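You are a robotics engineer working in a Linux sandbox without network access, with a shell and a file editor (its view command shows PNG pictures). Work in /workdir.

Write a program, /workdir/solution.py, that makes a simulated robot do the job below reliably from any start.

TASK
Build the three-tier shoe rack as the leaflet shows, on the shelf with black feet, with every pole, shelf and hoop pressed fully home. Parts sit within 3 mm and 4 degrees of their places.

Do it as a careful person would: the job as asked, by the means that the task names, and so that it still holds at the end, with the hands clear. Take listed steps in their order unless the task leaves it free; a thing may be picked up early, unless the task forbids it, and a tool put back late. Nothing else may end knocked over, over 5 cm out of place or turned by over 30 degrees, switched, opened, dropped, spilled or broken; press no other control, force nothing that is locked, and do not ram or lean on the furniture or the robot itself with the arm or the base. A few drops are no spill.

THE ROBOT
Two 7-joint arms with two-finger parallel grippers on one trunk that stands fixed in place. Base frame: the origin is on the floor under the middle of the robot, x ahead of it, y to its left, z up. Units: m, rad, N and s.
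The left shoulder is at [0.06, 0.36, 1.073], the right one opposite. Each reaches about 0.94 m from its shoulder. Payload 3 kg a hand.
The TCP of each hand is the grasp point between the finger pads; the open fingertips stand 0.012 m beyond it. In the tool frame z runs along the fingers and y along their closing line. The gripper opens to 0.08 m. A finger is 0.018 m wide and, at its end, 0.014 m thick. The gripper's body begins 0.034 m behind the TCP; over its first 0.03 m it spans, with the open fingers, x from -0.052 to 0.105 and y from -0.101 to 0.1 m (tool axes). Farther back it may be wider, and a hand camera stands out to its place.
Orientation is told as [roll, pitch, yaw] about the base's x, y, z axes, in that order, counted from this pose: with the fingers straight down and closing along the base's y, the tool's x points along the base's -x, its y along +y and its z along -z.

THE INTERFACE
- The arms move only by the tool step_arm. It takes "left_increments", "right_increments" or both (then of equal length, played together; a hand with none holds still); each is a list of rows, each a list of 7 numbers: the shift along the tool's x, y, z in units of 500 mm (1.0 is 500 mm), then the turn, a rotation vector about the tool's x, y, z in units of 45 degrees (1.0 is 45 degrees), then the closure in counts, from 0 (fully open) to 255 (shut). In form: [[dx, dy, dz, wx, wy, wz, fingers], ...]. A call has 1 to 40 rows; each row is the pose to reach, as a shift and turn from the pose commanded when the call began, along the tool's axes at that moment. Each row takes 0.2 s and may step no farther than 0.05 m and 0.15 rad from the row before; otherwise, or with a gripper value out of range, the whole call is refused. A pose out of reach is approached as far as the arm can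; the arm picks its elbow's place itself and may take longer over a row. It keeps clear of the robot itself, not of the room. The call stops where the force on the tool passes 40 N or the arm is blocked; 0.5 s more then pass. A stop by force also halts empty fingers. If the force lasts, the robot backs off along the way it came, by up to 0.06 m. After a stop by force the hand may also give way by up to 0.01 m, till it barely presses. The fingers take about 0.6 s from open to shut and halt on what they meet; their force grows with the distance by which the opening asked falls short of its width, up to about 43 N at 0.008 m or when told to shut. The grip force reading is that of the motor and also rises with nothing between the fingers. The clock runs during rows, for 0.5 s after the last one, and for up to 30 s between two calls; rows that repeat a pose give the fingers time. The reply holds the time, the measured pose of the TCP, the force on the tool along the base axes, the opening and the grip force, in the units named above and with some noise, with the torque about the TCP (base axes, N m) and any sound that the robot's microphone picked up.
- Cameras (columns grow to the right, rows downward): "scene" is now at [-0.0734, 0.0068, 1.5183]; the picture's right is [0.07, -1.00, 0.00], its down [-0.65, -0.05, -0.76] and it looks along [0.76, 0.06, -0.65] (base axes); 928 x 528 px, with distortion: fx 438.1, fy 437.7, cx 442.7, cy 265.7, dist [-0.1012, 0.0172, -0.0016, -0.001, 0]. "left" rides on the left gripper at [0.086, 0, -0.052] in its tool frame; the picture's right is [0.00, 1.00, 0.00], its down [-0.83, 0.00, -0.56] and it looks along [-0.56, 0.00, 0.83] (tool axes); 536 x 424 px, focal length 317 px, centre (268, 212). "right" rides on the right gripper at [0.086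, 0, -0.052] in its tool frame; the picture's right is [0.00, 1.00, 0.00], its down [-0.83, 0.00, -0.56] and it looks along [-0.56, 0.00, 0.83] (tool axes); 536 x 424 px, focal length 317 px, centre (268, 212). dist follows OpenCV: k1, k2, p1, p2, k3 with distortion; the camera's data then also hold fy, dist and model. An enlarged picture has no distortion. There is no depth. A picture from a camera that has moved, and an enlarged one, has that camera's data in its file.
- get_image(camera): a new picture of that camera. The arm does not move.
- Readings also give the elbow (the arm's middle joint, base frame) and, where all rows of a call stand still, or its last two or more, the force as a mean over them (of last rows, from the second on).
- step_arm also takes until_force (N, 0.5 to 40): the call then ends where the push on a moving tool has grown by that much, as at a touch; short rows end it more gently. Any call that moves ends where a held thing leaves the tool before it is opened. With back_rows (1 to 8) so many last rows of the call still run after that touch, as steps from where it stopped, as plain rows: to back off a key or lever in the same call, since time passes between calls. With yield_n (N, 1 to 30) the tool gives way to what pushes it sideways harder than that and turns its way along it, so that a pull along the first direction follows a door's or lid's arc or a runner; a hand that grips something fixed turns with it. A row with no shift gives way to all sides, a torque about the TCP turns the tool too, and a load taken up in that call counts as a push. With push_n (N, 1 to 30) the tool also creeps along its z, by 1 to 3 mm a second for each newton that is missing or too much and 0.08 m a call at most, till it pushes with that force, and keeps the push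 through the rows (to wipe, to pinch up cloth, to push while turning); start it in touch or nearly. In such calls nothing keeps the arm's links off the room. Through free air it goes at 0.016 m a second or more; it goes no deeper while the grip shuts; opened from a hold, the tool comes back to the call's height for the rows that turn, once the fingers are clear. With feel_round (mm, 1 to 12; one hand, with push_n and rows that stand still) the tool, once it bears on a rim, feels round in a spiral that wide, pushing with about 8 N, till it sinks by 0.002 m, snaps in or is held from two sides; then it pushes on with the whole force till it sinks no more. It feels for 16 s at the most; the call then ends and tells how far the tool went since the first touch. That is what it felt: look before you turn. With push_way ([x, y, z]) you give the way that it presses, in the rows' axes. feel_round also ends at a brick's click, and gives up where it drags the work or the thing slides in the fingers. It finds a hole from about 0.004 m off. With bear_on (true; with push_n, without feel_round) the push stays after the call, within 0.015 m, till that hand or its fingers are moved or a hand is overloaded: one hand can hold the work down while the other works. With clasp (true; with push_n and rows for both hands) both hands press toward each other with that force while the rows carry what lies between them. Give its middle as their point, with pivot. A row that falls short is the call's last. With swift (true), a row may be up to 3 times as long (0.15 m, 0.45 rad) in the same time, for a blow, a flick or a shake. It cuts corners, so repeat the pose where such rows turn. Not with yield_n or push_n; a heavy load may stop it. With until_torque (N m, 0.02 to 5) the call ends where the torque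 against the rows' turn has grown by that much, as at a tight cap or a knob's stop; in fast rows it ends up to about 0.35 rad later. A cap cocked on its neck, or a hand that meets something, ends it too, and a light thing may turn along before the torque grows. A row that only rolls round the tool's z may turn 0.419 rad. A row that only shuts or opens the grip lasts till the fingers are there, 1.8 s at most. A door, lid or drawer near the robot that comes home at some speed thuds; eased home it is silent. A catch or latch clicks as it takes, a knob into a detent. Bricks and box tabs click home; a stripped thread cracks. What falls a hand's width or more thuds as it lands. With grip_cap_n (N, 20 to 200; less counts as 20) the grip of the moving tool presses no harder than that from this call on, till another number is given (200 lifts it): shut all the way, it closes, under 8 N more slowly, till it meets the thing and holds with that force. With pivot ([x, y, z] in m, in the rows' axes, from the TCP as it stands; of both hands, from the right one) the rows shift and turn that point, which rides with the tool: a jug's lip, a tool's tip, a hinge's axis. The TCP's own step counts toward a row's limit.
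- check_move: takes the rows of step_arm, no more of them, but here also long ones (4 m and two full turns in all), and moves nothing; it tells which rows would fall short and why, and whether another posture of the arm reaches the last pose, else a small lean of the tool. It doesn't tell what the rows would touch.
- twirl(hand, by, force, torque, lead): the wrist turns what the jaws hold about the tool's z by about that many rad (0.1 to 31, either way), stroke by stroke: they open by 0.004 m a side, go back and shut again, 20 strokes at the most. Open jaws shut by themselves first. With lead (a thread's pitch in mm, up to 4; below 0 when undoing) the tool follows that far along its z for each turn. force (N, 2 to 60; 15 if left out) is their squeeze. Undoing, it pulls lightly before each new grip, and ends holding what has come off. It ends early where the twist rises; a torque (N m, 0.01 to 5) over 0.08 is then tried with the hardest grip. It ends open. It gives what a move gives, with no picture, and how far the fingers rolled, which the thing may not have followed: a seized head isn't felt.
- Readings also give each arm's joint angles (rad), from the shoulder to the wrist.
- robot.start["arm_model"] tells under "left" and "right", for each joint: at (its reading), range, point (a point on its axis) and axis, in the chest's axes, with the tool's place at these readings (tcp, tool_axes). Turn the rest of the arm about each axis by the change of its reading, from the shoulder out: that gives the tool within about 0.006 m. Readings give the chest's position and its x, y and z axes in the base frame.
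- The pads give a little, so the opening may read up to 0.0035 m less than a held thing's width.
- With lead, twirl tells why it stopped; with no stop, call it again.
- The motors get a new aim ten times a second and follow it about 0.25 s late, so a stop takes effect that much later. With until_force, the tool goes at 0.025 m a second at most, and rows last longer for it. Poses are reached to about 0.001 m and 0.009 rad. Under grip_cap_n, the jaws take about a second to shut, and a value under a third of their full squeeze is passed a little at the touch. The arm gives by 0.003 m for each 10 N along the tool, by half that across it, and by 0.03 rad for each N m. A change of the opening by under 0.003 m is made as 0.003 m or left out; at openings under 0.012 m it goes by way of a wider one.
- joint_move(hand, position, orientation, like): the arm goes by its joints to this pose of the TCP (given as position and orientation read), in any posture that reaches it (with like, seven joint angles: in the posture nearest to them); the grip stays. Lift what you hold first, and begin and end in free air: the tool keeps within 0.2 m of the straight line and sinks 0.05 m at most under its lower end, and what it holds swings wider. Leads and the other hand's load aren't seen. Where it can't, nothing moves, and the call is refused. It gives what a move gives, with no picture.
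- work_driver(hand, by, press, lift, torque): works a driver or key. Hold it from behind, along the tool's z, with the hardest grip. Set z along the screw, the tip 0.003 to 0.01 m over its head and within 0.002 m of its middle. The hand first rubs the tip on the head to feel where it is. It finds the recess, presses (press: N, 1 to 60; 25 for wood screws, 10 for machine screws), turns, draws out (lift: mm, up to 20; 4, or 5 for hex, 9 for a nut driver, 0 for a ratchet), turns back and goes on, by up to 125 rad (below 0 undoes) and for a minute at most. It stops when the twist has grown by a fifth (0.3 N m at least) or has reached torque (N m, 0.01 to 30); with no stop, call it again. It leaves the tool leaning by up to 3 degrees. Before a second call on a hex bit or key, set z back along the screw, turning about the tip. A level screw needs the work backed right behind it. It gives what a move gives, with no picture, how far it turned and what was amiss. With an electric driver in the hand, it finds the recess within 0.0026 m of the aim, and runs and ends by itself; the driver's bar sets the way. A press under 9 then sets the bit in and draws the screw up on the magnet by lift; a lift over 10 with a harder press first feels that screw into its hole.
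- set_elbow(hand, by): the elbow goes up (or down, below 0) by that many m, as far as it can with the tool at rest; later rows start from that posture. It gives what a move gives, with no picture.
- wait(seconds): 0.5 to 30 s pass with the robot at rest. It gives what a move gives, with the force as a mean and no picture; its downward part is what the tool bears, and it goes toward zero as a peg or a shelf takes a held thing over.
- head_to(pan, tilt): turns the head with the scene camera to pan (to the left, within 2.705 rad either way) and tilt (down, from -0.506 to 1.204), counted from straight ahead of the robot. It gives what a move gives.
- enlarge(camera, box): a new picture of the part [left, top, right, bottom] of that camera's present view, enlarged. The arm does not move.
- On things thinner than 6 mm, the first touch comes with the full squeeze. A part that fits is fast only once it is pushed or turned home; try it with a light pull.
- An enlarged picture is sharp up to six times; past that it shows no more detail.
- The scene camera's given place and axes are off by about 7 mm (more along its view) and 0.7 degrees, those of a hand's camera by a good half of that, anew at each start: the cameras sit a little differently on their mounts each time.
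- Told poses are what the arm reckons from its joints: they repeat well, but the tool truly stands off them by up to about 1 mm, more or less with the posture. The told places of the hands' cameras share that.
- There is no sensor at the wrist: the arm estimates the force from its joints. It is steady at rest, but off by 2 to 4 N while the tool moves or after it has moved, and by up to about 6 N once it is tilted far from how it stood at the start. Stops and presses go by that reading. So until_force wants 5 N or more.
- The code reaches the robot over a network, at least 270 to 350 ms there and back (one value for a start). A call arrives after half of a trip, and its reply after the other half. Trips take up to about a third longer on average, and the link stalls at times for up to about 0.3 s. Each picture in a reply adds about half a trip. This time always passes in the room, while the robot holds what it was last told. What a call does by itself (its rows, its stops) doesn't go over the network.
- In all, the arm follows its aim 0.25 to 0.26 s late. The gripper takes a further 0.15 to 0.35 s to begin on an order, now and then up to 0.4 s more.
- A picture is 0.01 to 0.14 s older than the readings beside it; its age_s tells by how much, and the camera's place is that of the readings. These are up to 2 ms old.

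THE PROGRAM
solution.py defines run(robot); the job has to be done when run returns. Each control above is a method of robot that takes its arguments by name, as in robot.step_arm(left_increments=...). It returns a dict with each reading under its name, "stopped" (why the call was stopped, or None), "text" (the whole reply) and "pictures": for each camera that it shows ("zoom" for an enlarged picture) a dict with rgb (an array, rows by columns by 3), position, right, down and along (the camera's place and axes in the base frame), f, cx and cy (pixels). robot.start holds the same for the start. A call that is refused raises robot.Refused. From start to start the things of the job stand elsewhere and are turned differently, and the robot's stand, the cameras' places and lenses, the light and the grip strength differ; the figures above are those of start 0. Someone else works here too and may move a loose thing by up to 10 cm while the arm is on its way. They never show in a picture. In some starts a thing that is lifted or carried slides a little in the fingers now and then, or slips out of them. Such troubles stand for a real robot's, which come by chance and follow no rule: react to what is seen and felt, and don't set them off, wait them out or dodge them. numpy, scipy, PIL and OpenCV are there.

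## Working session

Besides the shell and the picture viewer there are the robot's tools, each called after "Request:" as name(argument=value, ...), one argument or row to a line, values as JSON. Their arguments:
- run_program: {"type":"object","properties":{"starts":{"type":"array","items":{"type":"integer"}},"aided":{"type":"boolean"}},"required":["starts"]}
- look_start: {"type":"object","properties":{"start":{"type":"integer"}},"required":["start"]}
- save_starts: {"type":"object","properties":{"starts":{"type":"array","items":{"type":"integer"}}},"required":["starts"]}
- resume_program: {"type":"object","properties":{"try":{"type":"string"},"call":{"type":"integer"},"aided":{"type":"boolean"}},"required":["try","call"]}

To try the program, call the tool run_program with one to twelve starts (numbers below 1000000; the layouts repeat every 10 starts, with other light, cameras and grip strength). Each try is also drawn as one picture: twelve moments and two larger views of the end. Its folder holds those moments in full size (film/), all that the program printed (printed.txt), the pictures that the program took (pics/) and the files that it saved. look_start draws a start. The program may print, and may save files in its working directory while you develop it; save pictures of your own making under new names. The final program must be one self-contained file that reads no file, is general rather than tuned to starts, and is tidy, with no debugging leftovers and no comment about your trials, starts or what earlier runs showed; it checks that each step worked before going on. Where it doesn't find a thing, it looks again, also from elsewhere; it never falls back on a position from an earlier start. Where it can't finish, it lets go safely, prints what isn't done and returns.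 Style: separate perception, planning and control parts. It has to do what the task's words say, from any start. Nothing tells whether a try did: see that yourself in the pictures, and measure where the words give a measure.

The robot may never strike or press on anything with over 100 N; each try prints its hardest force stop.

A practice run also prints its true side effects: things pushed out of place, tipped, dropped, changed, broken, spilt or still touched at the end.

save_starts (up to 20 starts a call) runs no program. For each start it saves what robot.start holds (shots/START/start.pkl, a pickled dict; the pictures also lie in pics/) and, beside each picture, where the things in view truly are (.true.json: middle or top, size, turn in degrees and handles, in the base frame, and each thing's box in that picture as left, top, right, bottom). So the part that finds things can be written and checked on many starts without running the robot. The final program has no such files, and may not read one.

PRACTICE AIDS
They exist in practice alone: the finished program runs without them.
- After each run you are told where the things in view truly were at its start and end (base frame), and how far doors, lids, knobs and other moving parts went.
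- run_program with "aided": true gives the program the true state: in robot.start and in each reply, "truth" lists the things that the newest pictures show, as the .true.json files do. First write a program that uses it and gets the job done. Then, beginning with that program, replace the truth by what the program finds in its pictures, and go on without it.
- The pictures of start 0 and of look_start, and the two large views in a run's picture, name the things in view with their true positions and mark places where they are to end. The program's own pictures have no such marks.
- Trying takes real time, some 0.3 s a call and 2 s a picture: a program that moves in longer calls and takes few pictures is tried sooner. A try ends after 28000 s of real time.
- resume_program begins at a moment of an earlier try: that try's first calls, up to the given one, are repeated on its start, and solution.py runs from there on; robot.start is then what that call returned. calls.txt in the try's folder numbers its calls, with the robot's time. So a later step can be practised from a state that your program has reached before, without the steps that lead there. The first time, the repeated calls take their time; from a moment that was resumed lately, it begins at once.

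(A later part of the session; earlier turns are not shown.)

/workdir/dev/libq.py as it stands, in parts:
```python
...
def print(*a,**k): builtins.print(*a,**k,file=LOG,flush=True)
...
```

```bash
cd /workdir; cat dev/src/40_job.py dev/src/50_poles.py dev/src/60_shelves.py dev/src/90_run.py
```

```text
# ---------------------------------------------------------------------------------------------
# The job
# ---------------------------------------------------------------------------------------------

class Workshop:
    """The robot and what it knows of the bench and the parts."""

    def __init__(self, robot):
        self.link = Link(robot)
        self.arms = {side: Arm(self.link, side) for side in SIDES}
        self.cameras = Cameras(self.link, self.arms)
        self.bench = BENCH_GUESS
        self.bench_edge = None
        self.base = None                      # the footed shelf, its length toward the left
        self.spare = {}                       # the shelves that wait, by name
        self.loose_poles = []                 # the tops of the poles that wait
        self.tiers = 1                        # shelves in the rack
        self.poles = {}                       # corner: top, of the poles on the highest shelf

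    def deck(self):
        """The rack's highest shelf."""
        return Shelf(self.base.point(up=(self.tiers - 1) * (POLE_RISE + SKIRT)), self.base.axes)

    def corner(self, side, far):
        return next(k for k, (along, across) in enumerate(CORNERS)
                    if along == SIDES[side] and (across < 0) == far)

    def columns(self):
        tops = [*self.loose_poles, *self.poles.values()]
        return [Column.of_shelf(self.deck()), *map(Column.of_pole, tops)]

    def headroom(self):
        """A height at which the empty hand passes over everything."""
        return max(column.top[2] for column in self.columns()) + 0.06

    def park(self, *sides):
        for side in sides or SIDES:
            arm = self.arms[side]
            if not arm.parked:
                if self.base is not None:
                    self.clear_away(arm)
                arm.park()

    def clear_away(self, arm):
        """Brings the hand up over the parts, drawing it in where the arm would overstretch."""
        goal = flat(arm.position) + max(arm.position[2], self.headroom()) * UP
        while arm.reach.span(goal, arm.axes) > EASY_SPAN + 0.008 and goal[0] > BENCH_X[0]:
            goal[0] -= 0.005
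        if length(goal - arm.position) > 0.005:
            arm.glide(goal)

    def come_over(self, arm, position, axes):
        """Brings the empty hand to a pose from above."""
        self.clear_away(arm)
        above = flat(position) + max(position[2], self.headroom()) * UP
        while arm.reach.span(above, axes) > EASY_SPAN + 0.008 and above[0] > BENCH_X[0]:
            above[0] -= 0.005
        arm.swing(above, axes)
        if length(position - above) > 0.002:
            arm.go(position, axes)

    def watch(self, side, middle):
        arm = self.arms[side]
        position, axes = watching_pose(side, middle)
        if length(position - arm.position) > 0.01:
            self.park(side)
            arm.swing(position, axes, WATCHING)

    def press_on(self, side, spot):
        """Presses down with the shut fingers where `spot` is to end up. Tells whether a joint
        snapped, and how far above the spot the fingers stopped."""
        arm = self.arms[side]
        position, axes = plan_press(arm.reach, spot)
        arm.jaws(0)
        self.come_over(arm, position + 0.03 * UP, axes)
        arm.go(position + 0.022 * UP, axes, within=0.001)
        if arm.glide(position - 0.008 * UP, pace=0.002, touch=7):
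            raise Trouble('nothing was felt where a part was to be pressed')
        snapped, lowest = arm.press()
        note('press_on', snapped, lowest - position[2])
        arm.shift(0.02 * UP)
        return snapped, lowest - position[2]

    def first_survey(self):
        """Finds the three shelves and the poles; the footed shelf is the lowest."""
        for _ in range(3):
            views = self.cameras.survey(self.bench + 0.03, self.bench + 0.1)
            shelves = find_shelves(views, self.bench + RESTING_HEIGHT - 0.01)[:3]
            if len(shelves) == 3:
                wooden = max(shelves, key=lambda shelf: top_redness(views, shelf))
                footed, grid = sorted((shelf for shelf in shelves if shelf is not wooden),
                                      key=lambda shelf: shelf.middle[2])
                self.base = footed.facing([0, 1, 0])
                self.spare = {'grid': grid, 'wood-topped': wooden}
                self.bench = footed.middle[2] - FOOTED_HEIGHT
                poles = find_poles(views, self.bench + POLE_LENGTH)[:8]
                self.loose_poles = [pole.point for pole in poles]
                if len(poles) == 8:
                    return views, poles
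        raise Trouble('not all shelves and poles were found')

    def calibrate_hand(self, side, poles):
        """Finds a hand camera's mount error from the sockets and pole tops on its side.
        Returns those places, each with its sighting by the scene camera; None if they disagree."""
        arm = self.arms[side]
        corners = [self.corner(side, far) for far in (False, True)]
        points = list(self.base.sockets()[corners])
        views = []
        for position, axes in calibration_poses(side, np.mean(points, axis=0), self.headroom() + 0.02):
            self.come_over(arm, position, axes)
            views.append(self.cameras.whole(side))
        self.park(side)
        poles = [pole for pole in poles if pole.point[1] * SIDES[side] > 0]
        for search in (0.025, 0.006):
            sightings = [(k, fit_ring(view, point, 'socket', search) if k < 2
                          else fit_ring(view, point, 'pole', 0.02))
                         for k, point in enumerate(points) for view in views if view.shows(point, 12)]
            sightings = [(k, seen) for k, seen in sightings if seen and seen.quality > 0.7]
            if len(sightings) < 4:
                return None
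            mount, points, misses = fit_mount(sightings, points, (0.004, 0.007))
            for view in views:
                view.remount(mount)
            top = points[:2, 2].mean() - FOOTED_HEIGHT + POLE_LENGTH
            points = [*points, *(pole.at_height(top) for pole in poles)][:2 + len(poles)]
        counts = np.bincount([k for (k, _), miss in zip(sightings, misses) if miss < 0.0008],
                             minlength=len(points))
        if counts.sum() < 0.8 * len(sightings) or (counts >= 2).sum() < 3 or counts[:2].max() < 2:
            return None
        self.cameras.mounts[side] = mount
        from_head = [self.base.sightings.get(k) for k in corners] + poles
        return [(point, seen) for point, seen, count in zip(points, from_head, counts)
                if seen and count >= 2]

    def get_ready(self):
        """Finds the parts and calibrates all three cameras on them."""
        self.park()
        self.cameras.face_bench()
        for _ in range(3):
            views, poles = self.first_survey()
            marks = [self.calibrate_hand(side, poles) for side in SIDES]
            if None in marks:
                continue
            points, sightings = zip(*marks[0], *marks[1])
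            mount, _, misses = fit_mount(list(enumerate(sightings)), points, (0.007, 0.012), True)
            if misses.max() < 0.003:
                break
        else:
            raise Trouble('the cameras could not be calibrated')
        self.cameras.mounts['scene'] = mount
        for view in views:
            view.remount(mount)
        self.base = fit_shelf(self.base, self.base.sightings, LYING_LEVEL)
        self.bench = self.base.middle[2] - FOOTED_HEIGHT
        self.bench_edge = find_bench_edge(views, self.base, self.bench)
        self.loose_poles = [pole.at_height(self.bench + POLE_LENGTH) for pole in poles]
        self.spare = {name: fit_shelf(shelf, shelf.sightings, LYING_LEVEL)
                      for name, shelf in self.spare.items()}


class PoleFitter:
    """Takes a pole from its block and presses it into a socket of the highest shelf."""

    def __init__(self, shop, side, far):
        self.shop, self.side, self.far = shop, side, far
        self.arm = shop.arms[side]
        self.corner = shop.corner(side, far)
        self.socket = shop.deck().sockets()[self.corner]
        self.top = self.tip = None            # of the held pole, in the tool's axes

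    def fit(self):
        self.take()
        self.enter()
        self.press_home()

    def choose(self):
        """The lower tier uses up the far poles, which the rack would later hem in."""
        poles = sorted((top for top in self.shop.loose_poles if top[1] * SIDES[self.side] > 0),
                       key=lambda top: top[0])
        if not poles:
            raise Trouble(f'no pole is left on the {self.side}')
        return poles[-1 if self.shop.tiers == 1 else 0]

    def take(self):
        shop, arm = self.shop, self.arm
        top = self.choose()
        shop.loose_poles = [other for other in shop.loose_poles if other is not top]
        taking, self.setting = plan_pole(self.side, arm.reach, top, self.socket, shop.columns())
        arm.jaws(0.036)
        shop.come_over(arm, top + 0.04 * UP, taking)
        seen = fit_ring(shop.cameras.whole(self.side), top, 'pole', 0.012)
        if not seen:
            raise Trouble('pole not seen')
        top = seen.at_height(top[2])
        arm.go(top + 0.018 * UP, taking, within=0.0006)
        if not arm.glide(top - POLE_GRIP * UP, pace=0.005, touch=8):
            raise Trouble('touched on the way down')
        self.top, self.tip = (arm.local(end) * [1, 0, 1] for end in (top, top - POLE_LENGTH * UP))
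        arm.jaws(0)
        if not 0.019 < arm.gap < 0.025:
            raise Trouble('no pole in hand')
        arm.shift(0.035 * UP, pace=0.012)

    def aim(self, tip):
        """The tool's position that brings the pole's tip to that place."""
        return self.arm.position + tip - self.arm.world(self.tip)

    def look(self):
        """Measures the socket and the pole's tip in one picture."""
        arm = self.arm
        view = self.shop.cameras.close_up(self.side, [self.socket, arm.world(self.tip)], 0.02)
        seen = fit_ring(view, self.socket, 'socket', 0.008)
        tip = find_pole_tip(view, arm.world(self.top), arm.world(self.tip))
        note('look', seen and (seen.quality, seen.radius, seen.at_height(self.socket[2]) - self.socket), tip is not None and tip - arm.world(self.tip))
        if not seen or tip is None:
            raise Trouble('socket or tip not seen')
        self.socket = seen.at_height(self.socket[2])
        self.tip = arm.local(tip)

    def enter(self):
        arm = self.arm
        hover = self.socket + 0.035 * UP
        arm.rise_to(self.aim(hover)[2])
        arm.go(hover - self.setting @ self.tip, self.setting)
        for offset in search_offsets():
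            self.look()
            for height, pace in ((0.014, 0.005), (0.005, 0.002), (-0.012, 0.0012)):
                if not arm.glide(self.aim(self.socket + offset + height * UP), pace=pace, touch=9):
                    break
            depth = self.socket[2] - arm.world(self.tip)[2]
            note('enter', depth, arm.world(self.tip) - self.socket, arm.world(self.top) - self.socket)
            if depth > 0.0025:
                return
            arm.glide(self.aim(self.socket + 0.035 * UP))
        raise Trouble('the pole did not find its socket')

    def press_home(self):
        arm = self.arm
        arm.shift(flat(self.socket - arm.world(self.top)))
        snapped, lowest = arm.press()
        note('press', snapped, arm.world(self.top) - self.socket)
        arm.jaws(0.036)
        top = self.socket + POLE_RISE * UP
        arm.glide(top + 0.04 * UP)
        seen = fit_ring(self.shop.cameras.whole(self.side), top, 'pole')
        note('top', seen and (seen.quality, seen.radius, seen.at_height(top[2]) - top))
        self.shop.poles[self.corner] = seen.at_height(top[2])


def fit_poles(shop):
    for side in SIDES:
        for far in (True, False):
            PoleFitter(shop, side, far).fit()
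        shop.park(side)


class ShelfFitter:
    """Takes a spare shelf by its end and presses it onto the four poles. The free hand's camera
    watches from above; it sees poles and shelf alike, so its own errors cancel."""

    def __init__(self, shop, name):
        self.shop, self.name = shop, name
        self.shelf = shop.spare[name].facing([1, 0, 0])
        self.side, self.other = SIDES if self.shelf.middle[1] > 0 else reversed(SIDES)
        self.arm = shop.arms[self.side]
        self.tops = None                      # a shelf whose sockets lie at the poles' tops
        self.held = None                      # the held shelf, in the tool's axes

    def fit(self):
        self.draw_out()
        self.find_tops()
        self.take()
        self.carry()
        self.engage()
        self.let_go()
        self.press_home()

    def find_tops(self):
        shop = self.shop
        deck = shop.deck().facing([0, -SIDES[self.side], 0])
        guess = Shelf(deck.point(up=POLE_RISE), deck.axes)
        shop.park(self.side)
        shop.watch(self.other, guess.middle)
        sightings = shop.cameras.sight(self.other, guess, 'pole')
        if len(sightings) < 4:
            raise Trouble('the tops of the poles were not found')
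        self.tops = fit_shelf(guess, sightings, LYING_LEVEL)
        note('tops', self.tops.middle - guess.middle, [(1e3 * (s.at_height(self.tops.middle[2]) - self.tops.sockets()[k])).round(1)[:2] for k, s in sightings.items()], [s.quality for s in sightings.values()])

    def locate(self):
        """Finds the spare shelf where it was last seen, or else anywhere on its side."""
        cameras = self.shop.cameras
        sightings = cameras.sight('scene', self.shelf, search=0.011)
        shelf = fit_shelf(self.shelf, sightings, ON_THE_BENCH)
        if len(sightings) < 3 or shelf.misfit() > 0.002:
            self.shop.park()
            z = self.shelf.middle[2]
            shelves = [found for found in find_shelves(cameras.survey(z - 0.03, z), z)
                       if found.middle[1] * SIDES[self.side] > 0.2]
            if not shelves:
                raise Trouble(f'the {self.name} shelf was not found')
            shelf = shelves[0].facing([1, 0, 0])
        self.shelf = self.shop.spare[self.name] = shelf
        note('locate', self.shelf.middle, self.shelf.axes[:, 0], len(sightings), self.shelf.misfit())

    def draw_out(self):
        """Slides the shelf along its length till its end stands out over the bench's edge."""
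        shop, arm = self.shop, self.arm
        for _ in range(3):
            self.locate()
            short = plan_shelf_grip(self.side, self.shelf)[0][0] - PALM - shop.bench_edge
            if short < -0.006:
                return
            arm.jaws(0.048)
            spot = self.shelf.point(-0.06, up=FINGERTIP)
            shop.come_over(arm, spot + 0.015 * UP, tool_axes(20))
            if arm.glide(spot - 0.015 * UP, pace=0.003, touch=6):
                raise Trouble('shelf not felt')
            arm.shift(-0.0035 * UP)
            way = -(short + 0.012) * self.shelf.axes[:, 0]
            arm.shift(way * 1.08, pace=0.005, touch=15)
            drawn = arm.position
            arm.shift(0.01 * UP)
            shop.park(self.side)
            self.shelf = Shelf(self.shelf.middle + flat(drawn - spot), self.shelf.axes)
        raise Trouble('the shelf would not slide')

    def take(self):
        arm = self.arm
        grip, axes = plan_shelf_grip(self.side, self.shelf)
        before = grip - 0.06 * axes[:, 2]
        arm.jaws(0.046)
        arm.swing(before + 0.08 * UP, axes, LEVEL_HAND)
        arm.go(before, axes, within=0.001)
        beyond = min(0.006, self.shop.bench_edge + PALM - 0.003 - grip[0])
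        arm.glide(grip + beyond * axes[:, 2], pace=0.006, touch=10)
        self.held = Shelf(arm.local(self.shelf.middle), arm.axes.T @ self.shelf.axes)
        self.held.middle[2] = SHELF_HALF[0] - PALM
        arm.jaws(0)
        note('shelf gap', arm.gap, self.held.middle)
        if not 0.003 < arm.gap < 0.014:
            raise Trouble('no shelf in hand')
        droop = -DROOP * self.shelf.axes[:, 1]
        arm.shift(0.012 * UP, pace=0.004)
        arm.shift(0.05 * UP, droop, pace=0.006)
        self.remember(self.in_hand(), -droop)

    def in_hand(self):
        return Shelf(self.arm.world(self.held.middle), self.arm.axes @ self.held.axes)

    def remember(self, shelf, twist=np.zeros(3)):
        """Keeps a pose as the held shelf's, turned about the TCP by `twist`."""
        rotation = self.arm.axes.T @ turn(twist)
        self.held = Shelf(rotation @ (shelf.middle - self.arm.position), rotation @ shelf.axes)

    def tool_pose(self, shelf):
        """The tool's pose that brings the held shelf to that pose."""
        axes = shelf.axes @ self.held.axes.T
        return shelf.middle - axes @ self.held.middle, axes

    def hovering(self, gap, lean=0.0):
        """The shelf with the spigots of its free end `gap` over their poles, the others higher."""
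        axes = turn(lean * self.tops.axes[:, 1]) @ self.tops.axes
        free_end = self.tops.point(SOCKET_HALF[0], up=gap)
        return Shelf(free_end - axes @ [SOCKET_HALF[0], 0, -SKIRT - SPIGOT], axes)

    def look(self, search=0.008):
        """Measures the held shelf; gives each spigot's tip relative to its pole's top."""
        guess = self.in_hand()
        sightings = self.shop.cameras.sight(self.other, guess, search=search)
        if len(sightings) < 3:
            raise Trouble('held shelf not seen')
        shelf = fit_shelf(guess, sightings, IN_THE_HAND, self.arm.position)
        self.remember(shelf)
        offsets = shelf.sockets(-SKIRT - SPIGOT) - self.tops.sockets()
        note('look', len(sightings), shelf.misfit(), 'off', (offsets * 1e3).round(1).tolist(), 'vs guess', ((shelf.sockets() - guess.sockets()) * 1e3).round(1)[[0, 2]].tolist(), 'droop', self.held.axes[1, 0])
        return offsets

    def carry(self):
        arm = self.arm
        goal = self.tool_pose(self.hovering(0.055))
        rise = goal[0][2] - arm.position[2]
        arm.shift(0.1 * UP, pace=0.015)
        arm.shift((rise - 0.1) * (UP + 0.15 * self.shelf.axes[:, 0]), pace=0.015)
        for position, axes in carrying_path((arm.position, arm.axes), goal):
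            arm.glide(position, axes, pace=0.02, spin=0.04)

    def engage(self):
        arm = self.arm
        self.look(0.04)
        for gap in (0.025, 0.008):
            arm.glide(*self.tool_pose(self.hovering(gap, 0.025)), pace=0.006, spin=0.015)
            offsets = self.look()
        for _ in range(4):
            miss = flat(offsets[2:].mean(0))
            if length(miss) < 0.0006:
                break
            arm.shift(-miss)
            offsets = self.look()
        arm.shift(-(offsets[2:, 2].mean() + 0.006) * UP, pace=0.002)
        offsets = self.look()
        for _ in range(4):
            miss = flat(offsets[:2].mean(0))
            if length(miss) < 0.0006:
                break
            arm.shift(-miss)
            offsets = self.look()
        arm.shift(-(offsets[:2, 2].mean() + 0.012) * UP, pace=0.0015, touch=9)
        offsets = self.look()

    def let_go(self):
        arm = self.arm
        arm.jaws(0.046)
        arm.shift(-0.06 * arm.axes[:, 2], pace=0.012)
        self.shelf = self.hovering(-0.005)
        self.inspect()

    def inspect(self):
        sightings = self.shop.cameras.sight(self.other, self.shelf, search=0.015)
        self.shelf = fit_shelf(self.shelf, sightings, IN_THE_HAND)
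        offsets = self.shelf.sockets(-SKIRT) - self.tops.sockets()
        note('inspect', len(sightings), self.shelf.misfit(), (offsets * 1e3).round(1).tolist())
        return offsets

    def press_home(self):
        shop = self.shop
        shop.tiers, shop.poles = shop.tiers + 1, {}
        del shop.spare[self.name]
        for side in (self.side, self.other):
            shop.park(*(other for other in SIDES if other != side))
            for corner in self.shelf.sockets():
                if corner[1] * SIDES[side] > shop.base.middle[1] * SIDES[side]:
                    spot = flat(corner) + 0.022 * unit(flat(self.shelf.middle - corner)) + shop.deck().middle[2] * UP
                    shop.press_on(side, spot)
        shop.park(self.other)
        shop.watch(self.other, self.tops.middle)
        self.inspect()
        shop.park()


def run(robot):
    shop = Workshop(robot)
    shop.get_ready()
    fit_poles(shop)
```

```bash
cd /workdir; cat dev/debug.py dev/m1.py dev/build.sh dev/l.sh dev/off.py dev/mont.py; ls runs
```

```text
# ======== development only ========
import pickle, base64, zlib, time as _time, traceback
np.set_printoptions(precision=4, suppress=True, linewidth=250)
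_LOG = open('log.txt', 'w'); _N = [0]
def _f(x):
    if isinstance(x, (float, np.floating)): return f'{x:.4f}'
    if isinstance(x, (tuple, list)): return '(' + ' '.join(_f(y) for y in x) + ')'
    return str(x)
def note(*a): print('#', _N[0], *map(_f, a), file=_LOG, flush=True)
_call = Link.call
def _logged(self, name, **k):
    _N[0] += 1
    try: s = _call(self, name, **k)
    except Exception as e:
        print(_N[0], name, 'EXC', e, {a: b for a, b in k.items() if 'incr' not in a}, file=_LOG, flush=True); raise
    r = self.readings; h = k.get('hand') or ('left' if 'left_increments' in k else 'right')
    extra = {a: b for a, b in r.items() if not a.startswith(('left_', 'right_', 'chest', 'head', 'left joints', 'right joints', 'stopped', 'hardest', 'stops so')) and a not in ('text', 'pictures', 'time_s', 'truth')}
    print(_N[0], name[:5], h[0], r['time_s'], r[h + '_position'], r[h + '_orientation'], 'F', r[h + '_force'], 'M', r[h + '_moment'], 'g', r[h + '_finger_gap'], 'q', np.round(r[h + '_joint angles'], 2).tolist(), ('STOP ' + s[:110]) if s else '', str(extra)[:200] if extra else '', file=_LOG, flush=True)
    return s
Link.call = _logged
def _counted(fn):
    def g(self, *a, **k):
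        _N[0] += 1
        return fn(self, *a, **k)
    return g
Link.picture = _counted(Link.picture); Link.enlarged = _counted(Link.enlarged)
_fit_mount = fit_mount
def fit_mount(*a, **k):
    m, p, e = _fit_mount(*a, **k); note('mount', m, 'n', len(e), 'miss mm', (e * 1e3).round(1), 'pts', p[:3].round(4).tolist()); return m, p, e
_plan_pole = plan_pole
def plan_pole(side, reach, top, socket, columns):
    a, b = _plan_pole(side, reach, top, socket, columns); note('plan', side, top, socket, 'tilt', np.degrees(np.arccos(-a[2, 2])), 'cam', a[:, 0], 'room', clearance(top - POLE_GRIP * UP, a, columns)); return a, b
def _plain(x):
    if isinstance(x, Shelf): return ('Shelf', x.middle, x.axes)
    if isinstance(x, dict): return {k: _plain(v) for k, v in x.items()}
    return x
def _unplain(x):
    if isinstance(x, tuple) and len(x) == 3 and isinstance(x[0], str) and x[0] == 'Shelf': return Shelf(x[1], x[2])
    if isinstance(x, dict): return {k: _unplain(v) for k, v in x.items()}
    return x
def save(shop, name):
    st = _START[0] or shop.link.robot.start
    start = {k: v for k, v in st.items() if k not in ('truth', 'text')}
    strip = lambda p: {k: (np.zeros(v.shape, np.uint8) if k == 'rgb' else v) for k, v in p.items()}
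    start['pictures'] = {c: strip(p) for c, p in st['pictures'].items()}
    d = dict(start=start, n=_N[0], shop={k: _plain(v) for k, v in vars(shop).items() if k not in ('link', 'arms', 'cameras')}, mounts=shop.cameras.mounts, lens=strip(shop.cameras.lenses['scene']), arms={s: (a.closure, a.parked) for s, a in shop.arms.items()})
    open(f'state_{name}.txt', 'w').write(base64.b64encode(zlib.compress(pickle.dumps(d))).decode()); note('SAVED', name, 'real', round(_time.time() - _T0))
_START = [None]; _T0 = _time.time()
def restore(robot, text):
    d = pickle.loads(zlib.decompress(base64.b64decode(text))); _START[0] = d['start']; _N[0] = d['n']
    class Fake: start = d['start']
    shop = Workshop(Fake); shop.link.robot = robot; shop.link.readings = robot.start
    vars(shop).update({k: _unplain(v) for k, v in d['shop'].items()}); shop.cameras.mounts = d['mounts']; shop.cameras.lenses['scene'] = d['lens']
    for s, a in shop.arms.items(): a.closure, a.parked = d['arms'][s]
    if 'left_position' not in robot.start or 'arm_model' not in robot.start: shop.link.call('wait', seconds=0.5)
    return shop
def run(robot):
    shop = restore(robot, STATE)
    ShelfFitter(shop, 'grid').fit(); save(shop, 'shelf1')
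    fit_poles(shop); save(shop, 'poles2')
    ShelfFitter(shop, 'wood-topped').fit(); save(shop, 'shelf2')
#!/bin/bash
# build.sh                      -> final solution.py (notes stripped)
# build.sh main.py [state.txt]  -> development build
cd /workdir
if [ -z "$1" ]; then cat dev/src/*.py | grep -v '^ *note(' > solution.py
else cat dev/src/*.py dev/debug.py > solution.py; [ -n "$2" ] && echo "STATE='$(cat $2)'" >> solution.py; cat $1 >> solution.py; fi
python -m py_compile solution.py && rm -rf __pycache__
#!/bin/bash
# l.sh [from-pattern] : notes and events of the last run;  l.sh -a from to : all lines
R=${R:-$(ls -d /workdir/runs/*|tail -1)}; echo $R
if [ "$1" = -a ]; then awk -v a=$2 -v b=$3 '{n=($1=="#")?$2:$1} n>=a&&n<=b' $R/log.txt | grep -v "tip score" | sed -e 's/step_ //' -e 's/STOP stopped in/STOP/' -e 's/, /,/g' | cut -c1-${W:-200}
else grep -E "^#|STOP|EXC|\{" $R/log.txt | grep -v -E "tip score| mount |changed by as much[^{]*$" | awk -v a=${1:-0} '{n=($1=="#")?$2:$1} n>=a' | sed -e 's/ \[.*\] g \([0-9.]*\) q \[.*\] / g \1 /' -e "s/STOP stopped in row [0-9]* .*changed by as much[^{]*/touch /" -e "s/, /,/g" | cut -c1-${W:-260}; fi
import sys,glob,json,time; sys.path.insert(0,'/workdir/dev'); import cam
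for f in sorted(glob.glob('/workdir/dev/src/[0-2]*.py')): exec(compile(open(f).read(),f,'exec'))
np.set_printoptions(precision=4,suppress=True,linewidth=200)
def V(f,mount=np.zeros(6)): return View(cam.load(f),mount)

import re
def note(*a): print(*a)
def mounts(run):
    m=[np.array([float(x) for x in re.search(r'\[(.*?)\]',l).group(1).split()]) for l in open(f'/workdir/runs/{run}/log.txt') if ' mount ' in l]
    return {'l':m[-4],'r':m[-2],'s':m[-1]}
import sys
from PIL import Image, ImageDraw
# usage: mont.py out cols scale files...
out,cols,sc=sys.argv[1],int(sys.argv[2]),float(sys.argv[3]); fs=sys.argv[4:]
ims=[Image.open(f).convert('RGB') for f in fs]; ims=[i.resize((int(i.width*sc),int(i.height*sc)),Image.LANCZOS) for i in ims]
w=max(i.width for i in ims); h=max(i.height for i in ims)
W=Image.new('RGB',(w*cols,h*((len(ims)+cols-1)//cols)))
for k,i in enumerate(ims):
    ImageDraw.Draw(i).text((3,3),fs[k].split('/')[-1],fill=(255,0,255)); W.paste(i,((k%cols)*w,(k//cols)*h))
W.save(out)
002_start1
003_start2
004_start5
005_start3
006_start3
007_start4
008_start4
009_start0
009_start1
009_start11
009_start2
009_start3
009_start4
009_start5
009_start7
010_start4
011_start4
012_start1
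012_start7
013_start4
014_start4
015_start4
016_start4
017_start4
018_start4
019_start4
020_start4
021_start4
022_start4
023_start4
024_start4
025_start4
026_start4
```

```bash
cd /workdir; W=230 dev/l.sh -a 180 256; ls runs/026_start4 runs/026_start4/pics | head -80
```

```text
/workdir/runs/026_start4
# 181 look 4 0.0001 off ((0.1000 -0.4000 -9.9000) (0.1000 -0.6000 -10.3000) (-0.4000 -0.6000 -12.6000) (-0.4000 -0.4000 -12.1000)) vs guess ((-0.3000 -0.5000 0.1000) (1.1000 0.0000 2.0000)) droop 0.1038
182 l 294.8 [0.7879,0.1874,0.9723] [-1.653,-0.007,0.001] F [-1.2,0.3,1.5] M [0.13,0.3,0.1] g 0.0455 q [-0.52,1.13,0.75,1.3,1.03,1.31,-0.6]  
183 l 296.6 [0.7875,0.2468,0.9664] [-1.653,-0.007,0.001] F [-1.7,-0.3,1.9] M [0.13,0.3,0.09] g 0.0455 q [-0.58,1.14,0.72,1.25,0.99,1.41,-0.58]  
# 185 inspect 4 0.0000 ((0.4000 -0.5000 5.6000) (0.4000 -0.8000 5.1000) (-0.4000 -0.8000 3.2000) (-0.4000 -0.5000 3.7000))
186 joint r 301.3 [0.3801,-0.4696,1.2503] [0.003,-0.263,-0.002] F [1.6,-0.8,-0.8] M [0.15,0.15,0.17] g 0.0356 q [-0.22,-0.85,-0.1,2.41,0.0,1.33,-0.3]  
187 l 303.0 [0.7875,0.2468,0.9664] [-1.653,-0.007,0.001] F [-2.5,-0.3,2.1] M [0.2,0.16,0.24] g 0.0 q [-0.58,1.14,0.72,1.25,0.99,1.41,-0.58]  
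188 l 304.5 [0.7874,0.2466,1.0315] [-1.651,-0.005,0.002] F [-1.2,0.6,1.9] M [0.26,0.21,0.0] g 0.0 q [-0.61,1.03,0.76,1.31,1.02,1.4,-0.52]  
189 joint l 307.0 [0.6812,0.1884,1.0314] [0.002,0.005,-0.133] F [-0.2,0.8,0.4] M [-0.05,0.12,-0.11] g 0.0 q [0.29,0.33,-0.03,1.73,0.01,1.09,0.13]  
190 l 308.2 [0.6821,0.188,1.0127] [0.002,-0.003,-0.135] F [0.4,-0.2,1.1] M [-0.06,0.15,-0.1] g 0.0 q [0.29,0.34,-0.03,1.76,0.01,1.04,0.13]  
191 l 309.3 [0.6809,0.1882,1.0054] [0.002,-0.002,-0.133] F [0.0,-0.1,1.8] M [-0.04,0.1,-0.04] g 0.0 q [0.29,0.35,-0.02,1.77,0.01,1.02,0.13]  
192 l 313.2 [0.6818,0.1879,0.9843] [0.002,-0.003,-0.133] F [0.0,0.7,1.2] M [0.07,0.18,0.0] g 0.0 q [0.29,0.37,-0.02,1.79,0.01,0.98,0.13] STOP row 15 (left hand): the force on the tool changed by as much as was asked; the commanded
193 l 314.7 [0.6818,0.1879,0.9841] [0.003,-0.01,-0.133] F [0.0,1.2,8.2] M [0.11,0.1,-0.01] g 0.0 q [0.29,0.37,-0.02,1.8,0.0,0.96,0.13]  
194 l 316.1 [0.6821,0.1878,0.9838] [-0.002,-0.007,-0.133] F [-3.1,1.8,17.4] M [0.26,0.08,0.02] g 0.0 q [0.29,0.37,-0.02,1.79,0.01,0.97,0.13]  
195 l 317.6 [0.6827,0.1875,0.9836] [0.0,-0.012,-0.138] F [-1.5,1.4,24.0] M [0.3,-0.05,0.0] g 0.0 q [0.29,0.38,-0.02,1.79,0.01,0.96,0.13]  
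196 l 318.8 [0.6828,0.1874,0.9835] [0.0,-0.011,-0.131] F [-1.5,0.2,30.6] M [0.37,-0.13,0.0] g 0.0 q [0.29,0.38,-0.02,1.79,0.01,0.96,0.13]  
197 l 319.9 [0.6823,0.1873,0.9835] [0.003,-0.004,-0.129] F [0.3,-0.8,31.6] M [0.09,-0.13,0.03] g 0.0 q [0.29,0.38,-0.02,1.78,0.01,0.98,0.14]  
198 l 321.0 [0.6824,0.1876,0.9833] [0.0,-0.007,-0.136] F [-0.1,-1.7,33.3] M [0.24,-0.22,0.04] g 0.0 q [0.29,0.38,-0.02,1.79,0.01,0.97,0.13]  
199 l 322.8 [0.6823,0.1878,0.9834] [0.002,-0.004,-0.14] F [0.3,-0.3,2.0] M [0.11,0.09,-0.02] g 0.0 q [0.29,0.38,-0.02,1.79,0.01,0.97,0.13]  
# 199 press_on False -0.0000
200 l 323.8 [0.6817,0.1881,1.0029] [0.002,-0.002,-0.14] F [0.1,-1.1,-0.4] M [0.09,0.1,-0.13] g 0.0 q [0.29,0.35,-0.02,1.77,0.01,1.02,0.13]  
201 l 324.9 [0.682,0.1883,1.031] [0.002,-0.002,-0.14] F [1.1,0.7,0.0] M [-0.1,0.26,0.01] g 0.0 q [0.29,0.32,-0.02,1.74,0.0,1.08,0.13]  
202 joint l 327.2 [0.843,0.1875,1.0309] [0.0,-0.171,-0.108] F [-1.5,-0.4,1.0] M [0.04,-0.11,0.02] g 0.0 q [0.24,0.82,-0.03,0.98,0.01,1.17,0.11]  
203 l 328.4 [0.8485,0.1876,1.0142] [0.002,-0.174,-0.108] F [0.9,0.0,-0.1] M [0.02,0.17,-0.18] g 0.0 q [0.24,0.85,-0.04,0.97,0.01,1.14,0.11]  
204 l 329.4 [0.8482,0.1878,1.0081] [0.002,-0.176,-0.108] F [-0.3,0.3,1.6] M [-0.02,0.15,-0.1] g 0.0 q [0.24,0.85,-0.04,0.99,0.01,1.13,0.11]  
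205 l 330.5 [0.8482,0.188,1.0058] [0.002,-0.176,-0.108] F [-0.3,-0.5,1.1] M [0.03,0.12,-0.09] g 0.0 q [0.24,0.85,-0.04,0.99,0.0,1.12,0.11]  
206 l 334.0 [0.8475,0.1873,0.9866] [0.002,-0.176,-0.108] F [0.0,0.0,2.8] M [-0.14,0.09,-0.02] g 0.0 q [0.24,0.86,-0.03,1.03,0.0,1.08,0.11] STOP row 13 (left hand): the force on the tool changed by as much as was asked; the command
207 l 335.4 [0.8478,0.1872,0.9864] [0.001,-0.18,-0.108] F [-1.1,0.4,9.1] M [-0.13,0.15,-0.04] g 0.0 q [0.24,0.86,-0.03,1.03,0.0,1.07,0.11]  
208 l 336.9 [0.8482,0.1871,0.9857] [0.0,-0.181,-0.108] F [0.3,0.4,13.9] M [-0.1,0.15,-0.03] g 0.0 q [0.24,0.86,-0.03,1.03,0.0,1.07,0.11]  
209 l 338.3 [0.8482,0.1871,0.9851] [-0.005,-0.181,-0.108] F [2.6,-0.6,20.1] M [-0.08,0.21,-0.06] g 0.0 q [0.24,0.86,-0.03,1.04,0.01,1.06,0.11]  
210 l 339.8 [0.8481,0.1872,0.985] [0.0,-0.18,-0.108] F [1.4,-0.2,25.1] M [-0.1,0.33,-0.06] g 0.0 q [0.24,0.86,-0.03,1.03,0.0,1.07,0.11]  
211 l 341.0 [0.8478,0.1872,0.9849] [0.003,-0.181,-0.108] F [2.4,0.2,29.7] M [-0.17,0.33,-0.05] g 0.0 q [0.24,0.86,-0.03,1.03,0.0,1.07,0.11]  
212 l 342.4 [0.8476,0.1873,0.9844] [0.004,-0.176,-0.108] F [3.0,0.4,32.0] M [-0.2,0.38,-0.04] g 0.0 q [0.24,0.87,-0.03,1.03,0.0,1.08,0.11]  
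213 l 343.4 [0.8475,0.1874,0.9843] [0.004,-0.176,-0.108] F [2.5,0.5,33.7] M [-0.17,0.39,-0.05] g 0.0 q [0.24,0.86,-0.03,1.03,0.0,1.08,0.11]  
214 l 344.5 [0.8475,0.1874,0.9842] [0.004,-0.176,-0.108] F [2.2,0.6,35.1] M [-0.18,0.41,-0.06] g 0.0 q [0.24,0.86,-0.03,1.03,0.0,1.07,0.11]  
215 l 346.6 [0.8477,0.1872,0.9843] [-0.002,-0.173,-0.107] F [-0.7,0.7,2.3] M [-0.03,0.25,-0.09] g 0.0 q [0.24,0.86,-0.03,1.03,0.01,1.08,0.11]  
# 215 press_on False -0.0003
216 l 347.6 [0.8477,0.1872,1.0037] [-0.002,-0.173,-0.107] F [-0.4,0.2,1.0] M [-0.18,0.06,-0.22] g 0.0 q [0.24,0.85,-0.03,1.0,0.01,1.12,0.11]  
217 l 348.7 [0.8427,0.1877,1.0306] [-0.002,-0.173,-0.107] F [0.8,0.1,0.2] M [-0.02,0.25,-0.19] g 0.0 q [0.24,0.82,-0.03,0.99,0.0,1.16,0.11]  
218 joint l 352.4 [0.3799,0.4697,1.2499] [-0.002,-0.26,0.002] F [1.0,0.2,1.0] M [-0.05,0.22,-0.13] g 0.0 q [-0.21,-0.85,-0.11,2.41,-0.01,1.33,-0.29]  
219 r 354.0 [0.3799,-0.4697,1.2502] [0.002,-0.264,0.002] F [0.6,-1.0,-1.6] M [0.03,0.08,0.06] g 0.0 q [-0.22,-0.85,-0.1,2.41,0.0,1.33,-0.3]  
220 joint r 357.8 [0.8468,-0.2501,1.031] [-0.005,-0.126,0.066] F [-0.4,-0.8,0.8] M [0.04,-0.05,-0.11] g 0.0 q [0.16,0.83,-0.04,0.96,0.02,1.23,0.07]  
221 r 359.0 [0.8461,-0.2518,1.0143] [0.005,-0.119,0.073] F [0.7,-0.1,-0.1] M [0.0,0.17,0.04] g 0.0 q [0.16,0.83,-0.03,0.99,0.02,1.2,0.05]  
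222 r 360.1 [0.8459,-0.2502,1.0056] [-0.004,-0.118,0.065] F [0.7,-0.2,0.9] M [0.02,0.22,0.1] g 0.0 q [0.16,0.84,-0.04,1.0,0.02,1.18,0.07]  
223 r 361.1 [0.8469,-0.2523,1.0057] [0.005,-0.128,0.073] F [-0.1,-0.6,0.1] M [-0.08,0.0,0.1] g 0.0 q [0.16,0.83,-0.03,1.02,0.02,1.17,0.05]  
224 r 362.2 [0.847,-0.2512,1.006] [-0.004,-0.119,0.065] F [1.5,-0.7,-1.1] M [-0.05,0.18,0.04] g 0.0 q [0.16,0.84,-0.04,0.99,0.02,1.19,0.07]  
225 r 366.2 [0.8464,-0.2508,0.985] [-0.004,-0.117,0.067] F [0.1,0.2,0.5] M [0.03,0.14,0.09] g 0.0 q [0.16,0.85,-0.04,1.04,0.02,1.14,0.07] STOP row 15 (right hand): the force on the tool changed by as much as was asked; the command
226 r 367.6 [0.8467,-0.2508,0.9848] [-0.004,-0.122,0.067] F [-0.9,-0.1,7.0] M [0.0,0.2,0.11] g 0.0 q [0.16,0.85,-0.04,1.04,0.02,1.13,0.07]  
227 r 369.1 [0.8468,-0.251,0.9841] [-0.003,-0.127,0.066] F [0.3,-0.2,13.5] M [-0.01,0.23,0.11] g 0.0 q [0.16,0.84,-0.04,1.05,0.02,1.12,0.07]  
228 r 370.5 [0.8467,-0.2511,0.984] [-0.002,-0.121,0.065] F [1.7,-1.0,19.0] M [0.02,0.26,0.12] g 0.0 q [0.16,0.85,-0.04,1.04,0.02,1.13,0.07]  
229 r 372.0 [0.8468,-0.2511,0.9836] [0.0,-0.119,0.065] F [1.8,-1.5,26.1] M [-0.02,0.34,0.04] g 0.0 q [0.16,0.86,-0.04,1.03,0.02,1.14,0.07]  
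230 r 373.3 [0.8469,-0.2509,0.9834] [-0.009,-0.117,0.073] F [0.6,-1.8,28.0] M [0.01,0.29,0.06] g 0.0 q [0.16,0.86,-0.04,1.02,0.01,1.14,0.06]  
231 r 374.3 [0.8466,-0.2509,0.9834] [-0.007,-0.117,0.065] F [3.3,-3.5,29.7] M [-0.01,0.3,0.15] g 0.0 q [0.16,0.86,-0.04,1.03,0.02,1.14,0.07]  
232 r 375.4 [0.8464,-0.2509,0.9833] [0.002,-0.12,0.063] F [2.8,-4.0,31.3] M [0.03,0.43,0.06] g 0.0 q [0.16,0.85,-0.04,1.04,0.02,1.13,0.07]  
233 r 376.4 [0.8464,-0.2507,0.9833] [-0.005,-0.113,0.072] F [2.0,-3.0,33.3] M [0.01,0.32,-0.04] g 0.0 q [0.16,0.86,-0.04,1.02,0.02,1.15,0.06]  
234 r 378.5 [0.8461,-0.2507,0.9837] [-0.003,-0.117,0.072] F [0.6,-0.4,1.4] M [0.04,0.01,0.09] g 0.0 q [0.16,0.85,-0.04,1.03,0.02,1.14,0.06]  
# 234 press_on False -0.0006
235 r 379.6 [0.846,-0.2509,1.0022] [-0.004,-0.115,0.071] F [0.8,0.1,-0.9] M [-0.04,0.11,-0.05] g 0.0 q [0.16,0.84,-0.04,1.01,0.02,1.18,0.06]  
236 r 380.6 [0.8463,-0.2521,1.0312] [-0.004,-0.115,0.071] F [0.4,-0.5,-1.8] M [-0.03,0.06,0.02] g 0.0 q [0.16,0.83,-0.04,0.94,0.02,1.25,0.06]  
237 joint r 383.0 [0.6815,-0.2516,1.0313] [0.0,-0.002,0.084] F [-0.2,0.3,-0.4] M [-0.06,-0.01,-0.03] g 0.0 q [0.19,0.28,-0.02,1.8,0.01,1.06,0.08]  
238 r 384.1 [0.6814,-0.2513,1.0136] [0.0,0.0,0.084] F [0.0,0.5,0.9] M [-0.08,0.26,0.12] g 0.0 q [0.19,0.3,-0.02,1.82,0.01,1.02,0.08]  
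239 r 385.1 [0.6817,-0.2514,1.0044] [0.0,0.0,0.092] F [0.1,-0.8,-0.5] M [-0.11,0.12,0.04] g 0.0 q [0.19,0.31,-0.02,1.83,0.01,1.0,0.08]  
240 r 388.9 [0.6815,-0.2514,0.9832] [0.0,0.0,0.092] F [-0.2,0.1,1.0] M [-0.09,-0.04,0.05] g 0.0 q [0.19,0.34,-0.02,1.85,0.01,0.96,0.08] STOP row 14 (right hand): the force on the tool changed by as much as was asked; the commanded
241 r 390.3 [0.682,-0.2514,0.9831] [0.0,-0.002,0.092] F [-1.5,-0.4,9.4] M [-0.11,0.04,0.07] g 0.0 q [0.19,0.34,-0.02,1.85,0.01,0.95,0.08]  
242 r 391.8 [0.6825,-0.2517,0.9831] [0.0,-0.005,0.092] F [-1.6,-0.7,17.7] M [-0.14,0.11,0.07] g 0.0 q [0.19,0.34,-0.02,1.85,0.01,0.95,0.08]  
243 r 393.2 [0.6823,-0.2517,0.983] [0.0,0.0,0.093] F [0.2,-0.6,25.4] M [-0.28,0.18,0.06] g 0.0 q [0.19,0.34,-0.02,1.85,0.01,0.96,0.08]  
244 r 394.5 [0.6823,-0.2516,0.9828] [-0.002,-0.001,0.093] F [-0.8,-2.6,30.3] M [-0.28,0.2,0.08] g 0.0 q [0.19,0.34,-0.02,1.85,0.01,0.96,0.08]  
245 r 395.5 [0.6816,-0.2514,0.9826] [-0.002,-0.003,0.091] F [0.8,-2.6,31.7] M [-0.26,0.3,0.03] g 0.0 q [0.19,0.34,-0.02,1.85,0.01,0.95,0.08]  
246 r 396.6 [0.6814,-0.2513,0.9826] [-0.002,-0.003,0.091] F [0.9,-2.9,33.4] M [-0.24,0.3,0.0] g 0.0 q [0.19,0.34,-0.02,1.85,0.01,0.95,0.08]  
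247 r 398.4 [0.6814,-0.2512,0.9827] [-0.002,0.002,0.09] F [0.4,0.9,0.4] M [-0.15,-0.01,-0.05] g 0.0 q [0.19,0.34,-0.02,1.85,0.0,0.96,0.08]  
# 247 press_on False -0.0007
248 r 399.6 [0.6817,-0.251,1.0028] [-0.002,0.002,0.09] F [-0.1,-0.5,-1.3] M [-0.12,0.0,-0.1] g 0.0 q [0.19,0.31,-0.02,1.83,0.0,1.0,0.08]  
249 r 400.7 [0.6818,-0.2514,1.0309] [-0.002,0.002,0.09] F [2.1,-1.1,-1.5] M [-0.06,0.48,0.07] g 0.0 q [0.19,0.28,-0.02,1.8,0.0,1.06,0.08]  
250 joint r 403.6 [0.3795,-0.4706,1.2494] [0.004,-0.26,-0.005] F [0.8,-0.3,-0.4] M [0.05,0.14,-0.09] g 0.0 q [-0.21,-0.85,-0.12,2.41,-0.01,1.33,-0.29]  
251 joint r 406.7 [0.5314,-0.0455,1.2731] [0.007,1.12,-3.136] F [1.9,0.5,-2.1] M [-0.13,-0.24,0.06] g 0.0 q [-0.1,-0.46,0.64,2.27,-0.87,0.4,-1.84]  
# 253 inspect 2 0.0001 ((-14.8000 2.8000 9.1000) (-14.8000 4.0000 8.4000) (-11.5000 4.1000 -1.4000) (-11.5000 2.9000 -0.8000))
254 joint r 411.8 [0.3801,-0.4699,1.2498] [0.002,-0.262,0.0] F [1.7,-0.1,-0.8] M [-0.12,0.11,-0.04] g 0.0 q [-0.21,-0.85,-0.11,2.41,-0.01,1.33,-0.29]  
# 254 SAVED shelf1 real 219
# 254 plan left [0.6284 0.27   0.9283] [0.8516 0.2061 0.9713] tilt 24.0000 cam [0.9135 0.     0.4067] room 0.0270
255 l 413.5 [0.3798,0.4697,1.2501] [-0.002,-0.258,0.002] F [-0.4,0.6,1.2] M [-0.1,0.17,0.0] g 0.0359 q [-0.2,-0.85,-0.11,2.41,-0.01,1.33,-0.29]  
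256 joint l 418.0 [0.6281,0.2695,1.0312] [-0.003,0.415,3.14] F [-0.8,-0.7,2.1] M [-0.07,0.2,-0.15] g 0.0359 q [0.26,-0.02,-0.1,2.34,-0.17,0.41,-2.84]  
runs/026_start4:
calls.txt
film
film.png
log.txt
pics
printed.txt
solution.py
state_shelf1.txt

runs/026_start4/pics:
164_zoom.json
164_zoom.png
165_zoom.json
165_zoom.png
177_zoom.json
177_zoom.png
178_zoom.json
178_zoom.png
180_zoom.json
180_zoom.png
181_zoom.json
181_zoom.png
198_zoom.json
198_zoom.png
199_zoom.json
199_zoom.png
201_zoom.json
201_zoom.png
202_zoom.json
202_zoom.png
204_zoom.json
204_zoom.png
205_zoom.json
205_zoom.png
207_zoom.json
207_zoom.png
208_zoom.json
208_zoom.png
210_zoom.json
210_zoom.png
211_zoom.json
211_zoom.png
214_zoom.json
214_zoom.png
215_zoom.json
215_zoom.png
217_zoom.json
217_zoom.png
218_zoom.json
218_zoom.png
221_zoom.json
221_zoom.png
222_zoom.json
222_zoom.png
295_zoom.json
295_zoom.png
296_zoom.json
296_zoom.png
302_left.json
302_left.png
311_zoom.json
311_zoom.png
```

```bash
cd /workdir; grep -n "{" runs/026_start4/log.txt | sed -e 's/ \[.*\] g / g /' | cut -c1-220; cat runs/026_start4/printed.txt | tail -5; ls runs/026_start4/film; sed -n '186,192p' runs/026_start4/calls.txt | cut -c1-200
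```

```text
    self.look()
    ~~~~~~~~~^^
  File "solution.py", line 1029, in look
    raise Trouble('socket or tip not seen')
<run_path>.Trouble: socket or tip not seen
00_204s.png
01_216s.png
02_241s.png
03_254s.png
04_269s.png
05_283s.png
06_318s.png
07_335s.png
08_354s.png
09_373s.png
10_418s.png
11_434s.png
186 301.3 s joint_move
187 303.0 s step_arm
188 304.5 s step_arm
189 307.0 s joint_move
190 308.2 s step_arm
191 309.3 s step_arm
192 313.2 s step_arm
```

```bash
cd /workdir; python dev/mont.py /tmp/m.png 2 0.8 runs/026_start4/film/05_283s.png runs/026_start4/film/06_318s.png runs/026_start4/film/07_335s.png runs/026_start4/film/09_373s.png; python -c "
from PIL import Image; print(Image.open('/tmp/m.png').size)"
```

```text
(1024, 640)
```

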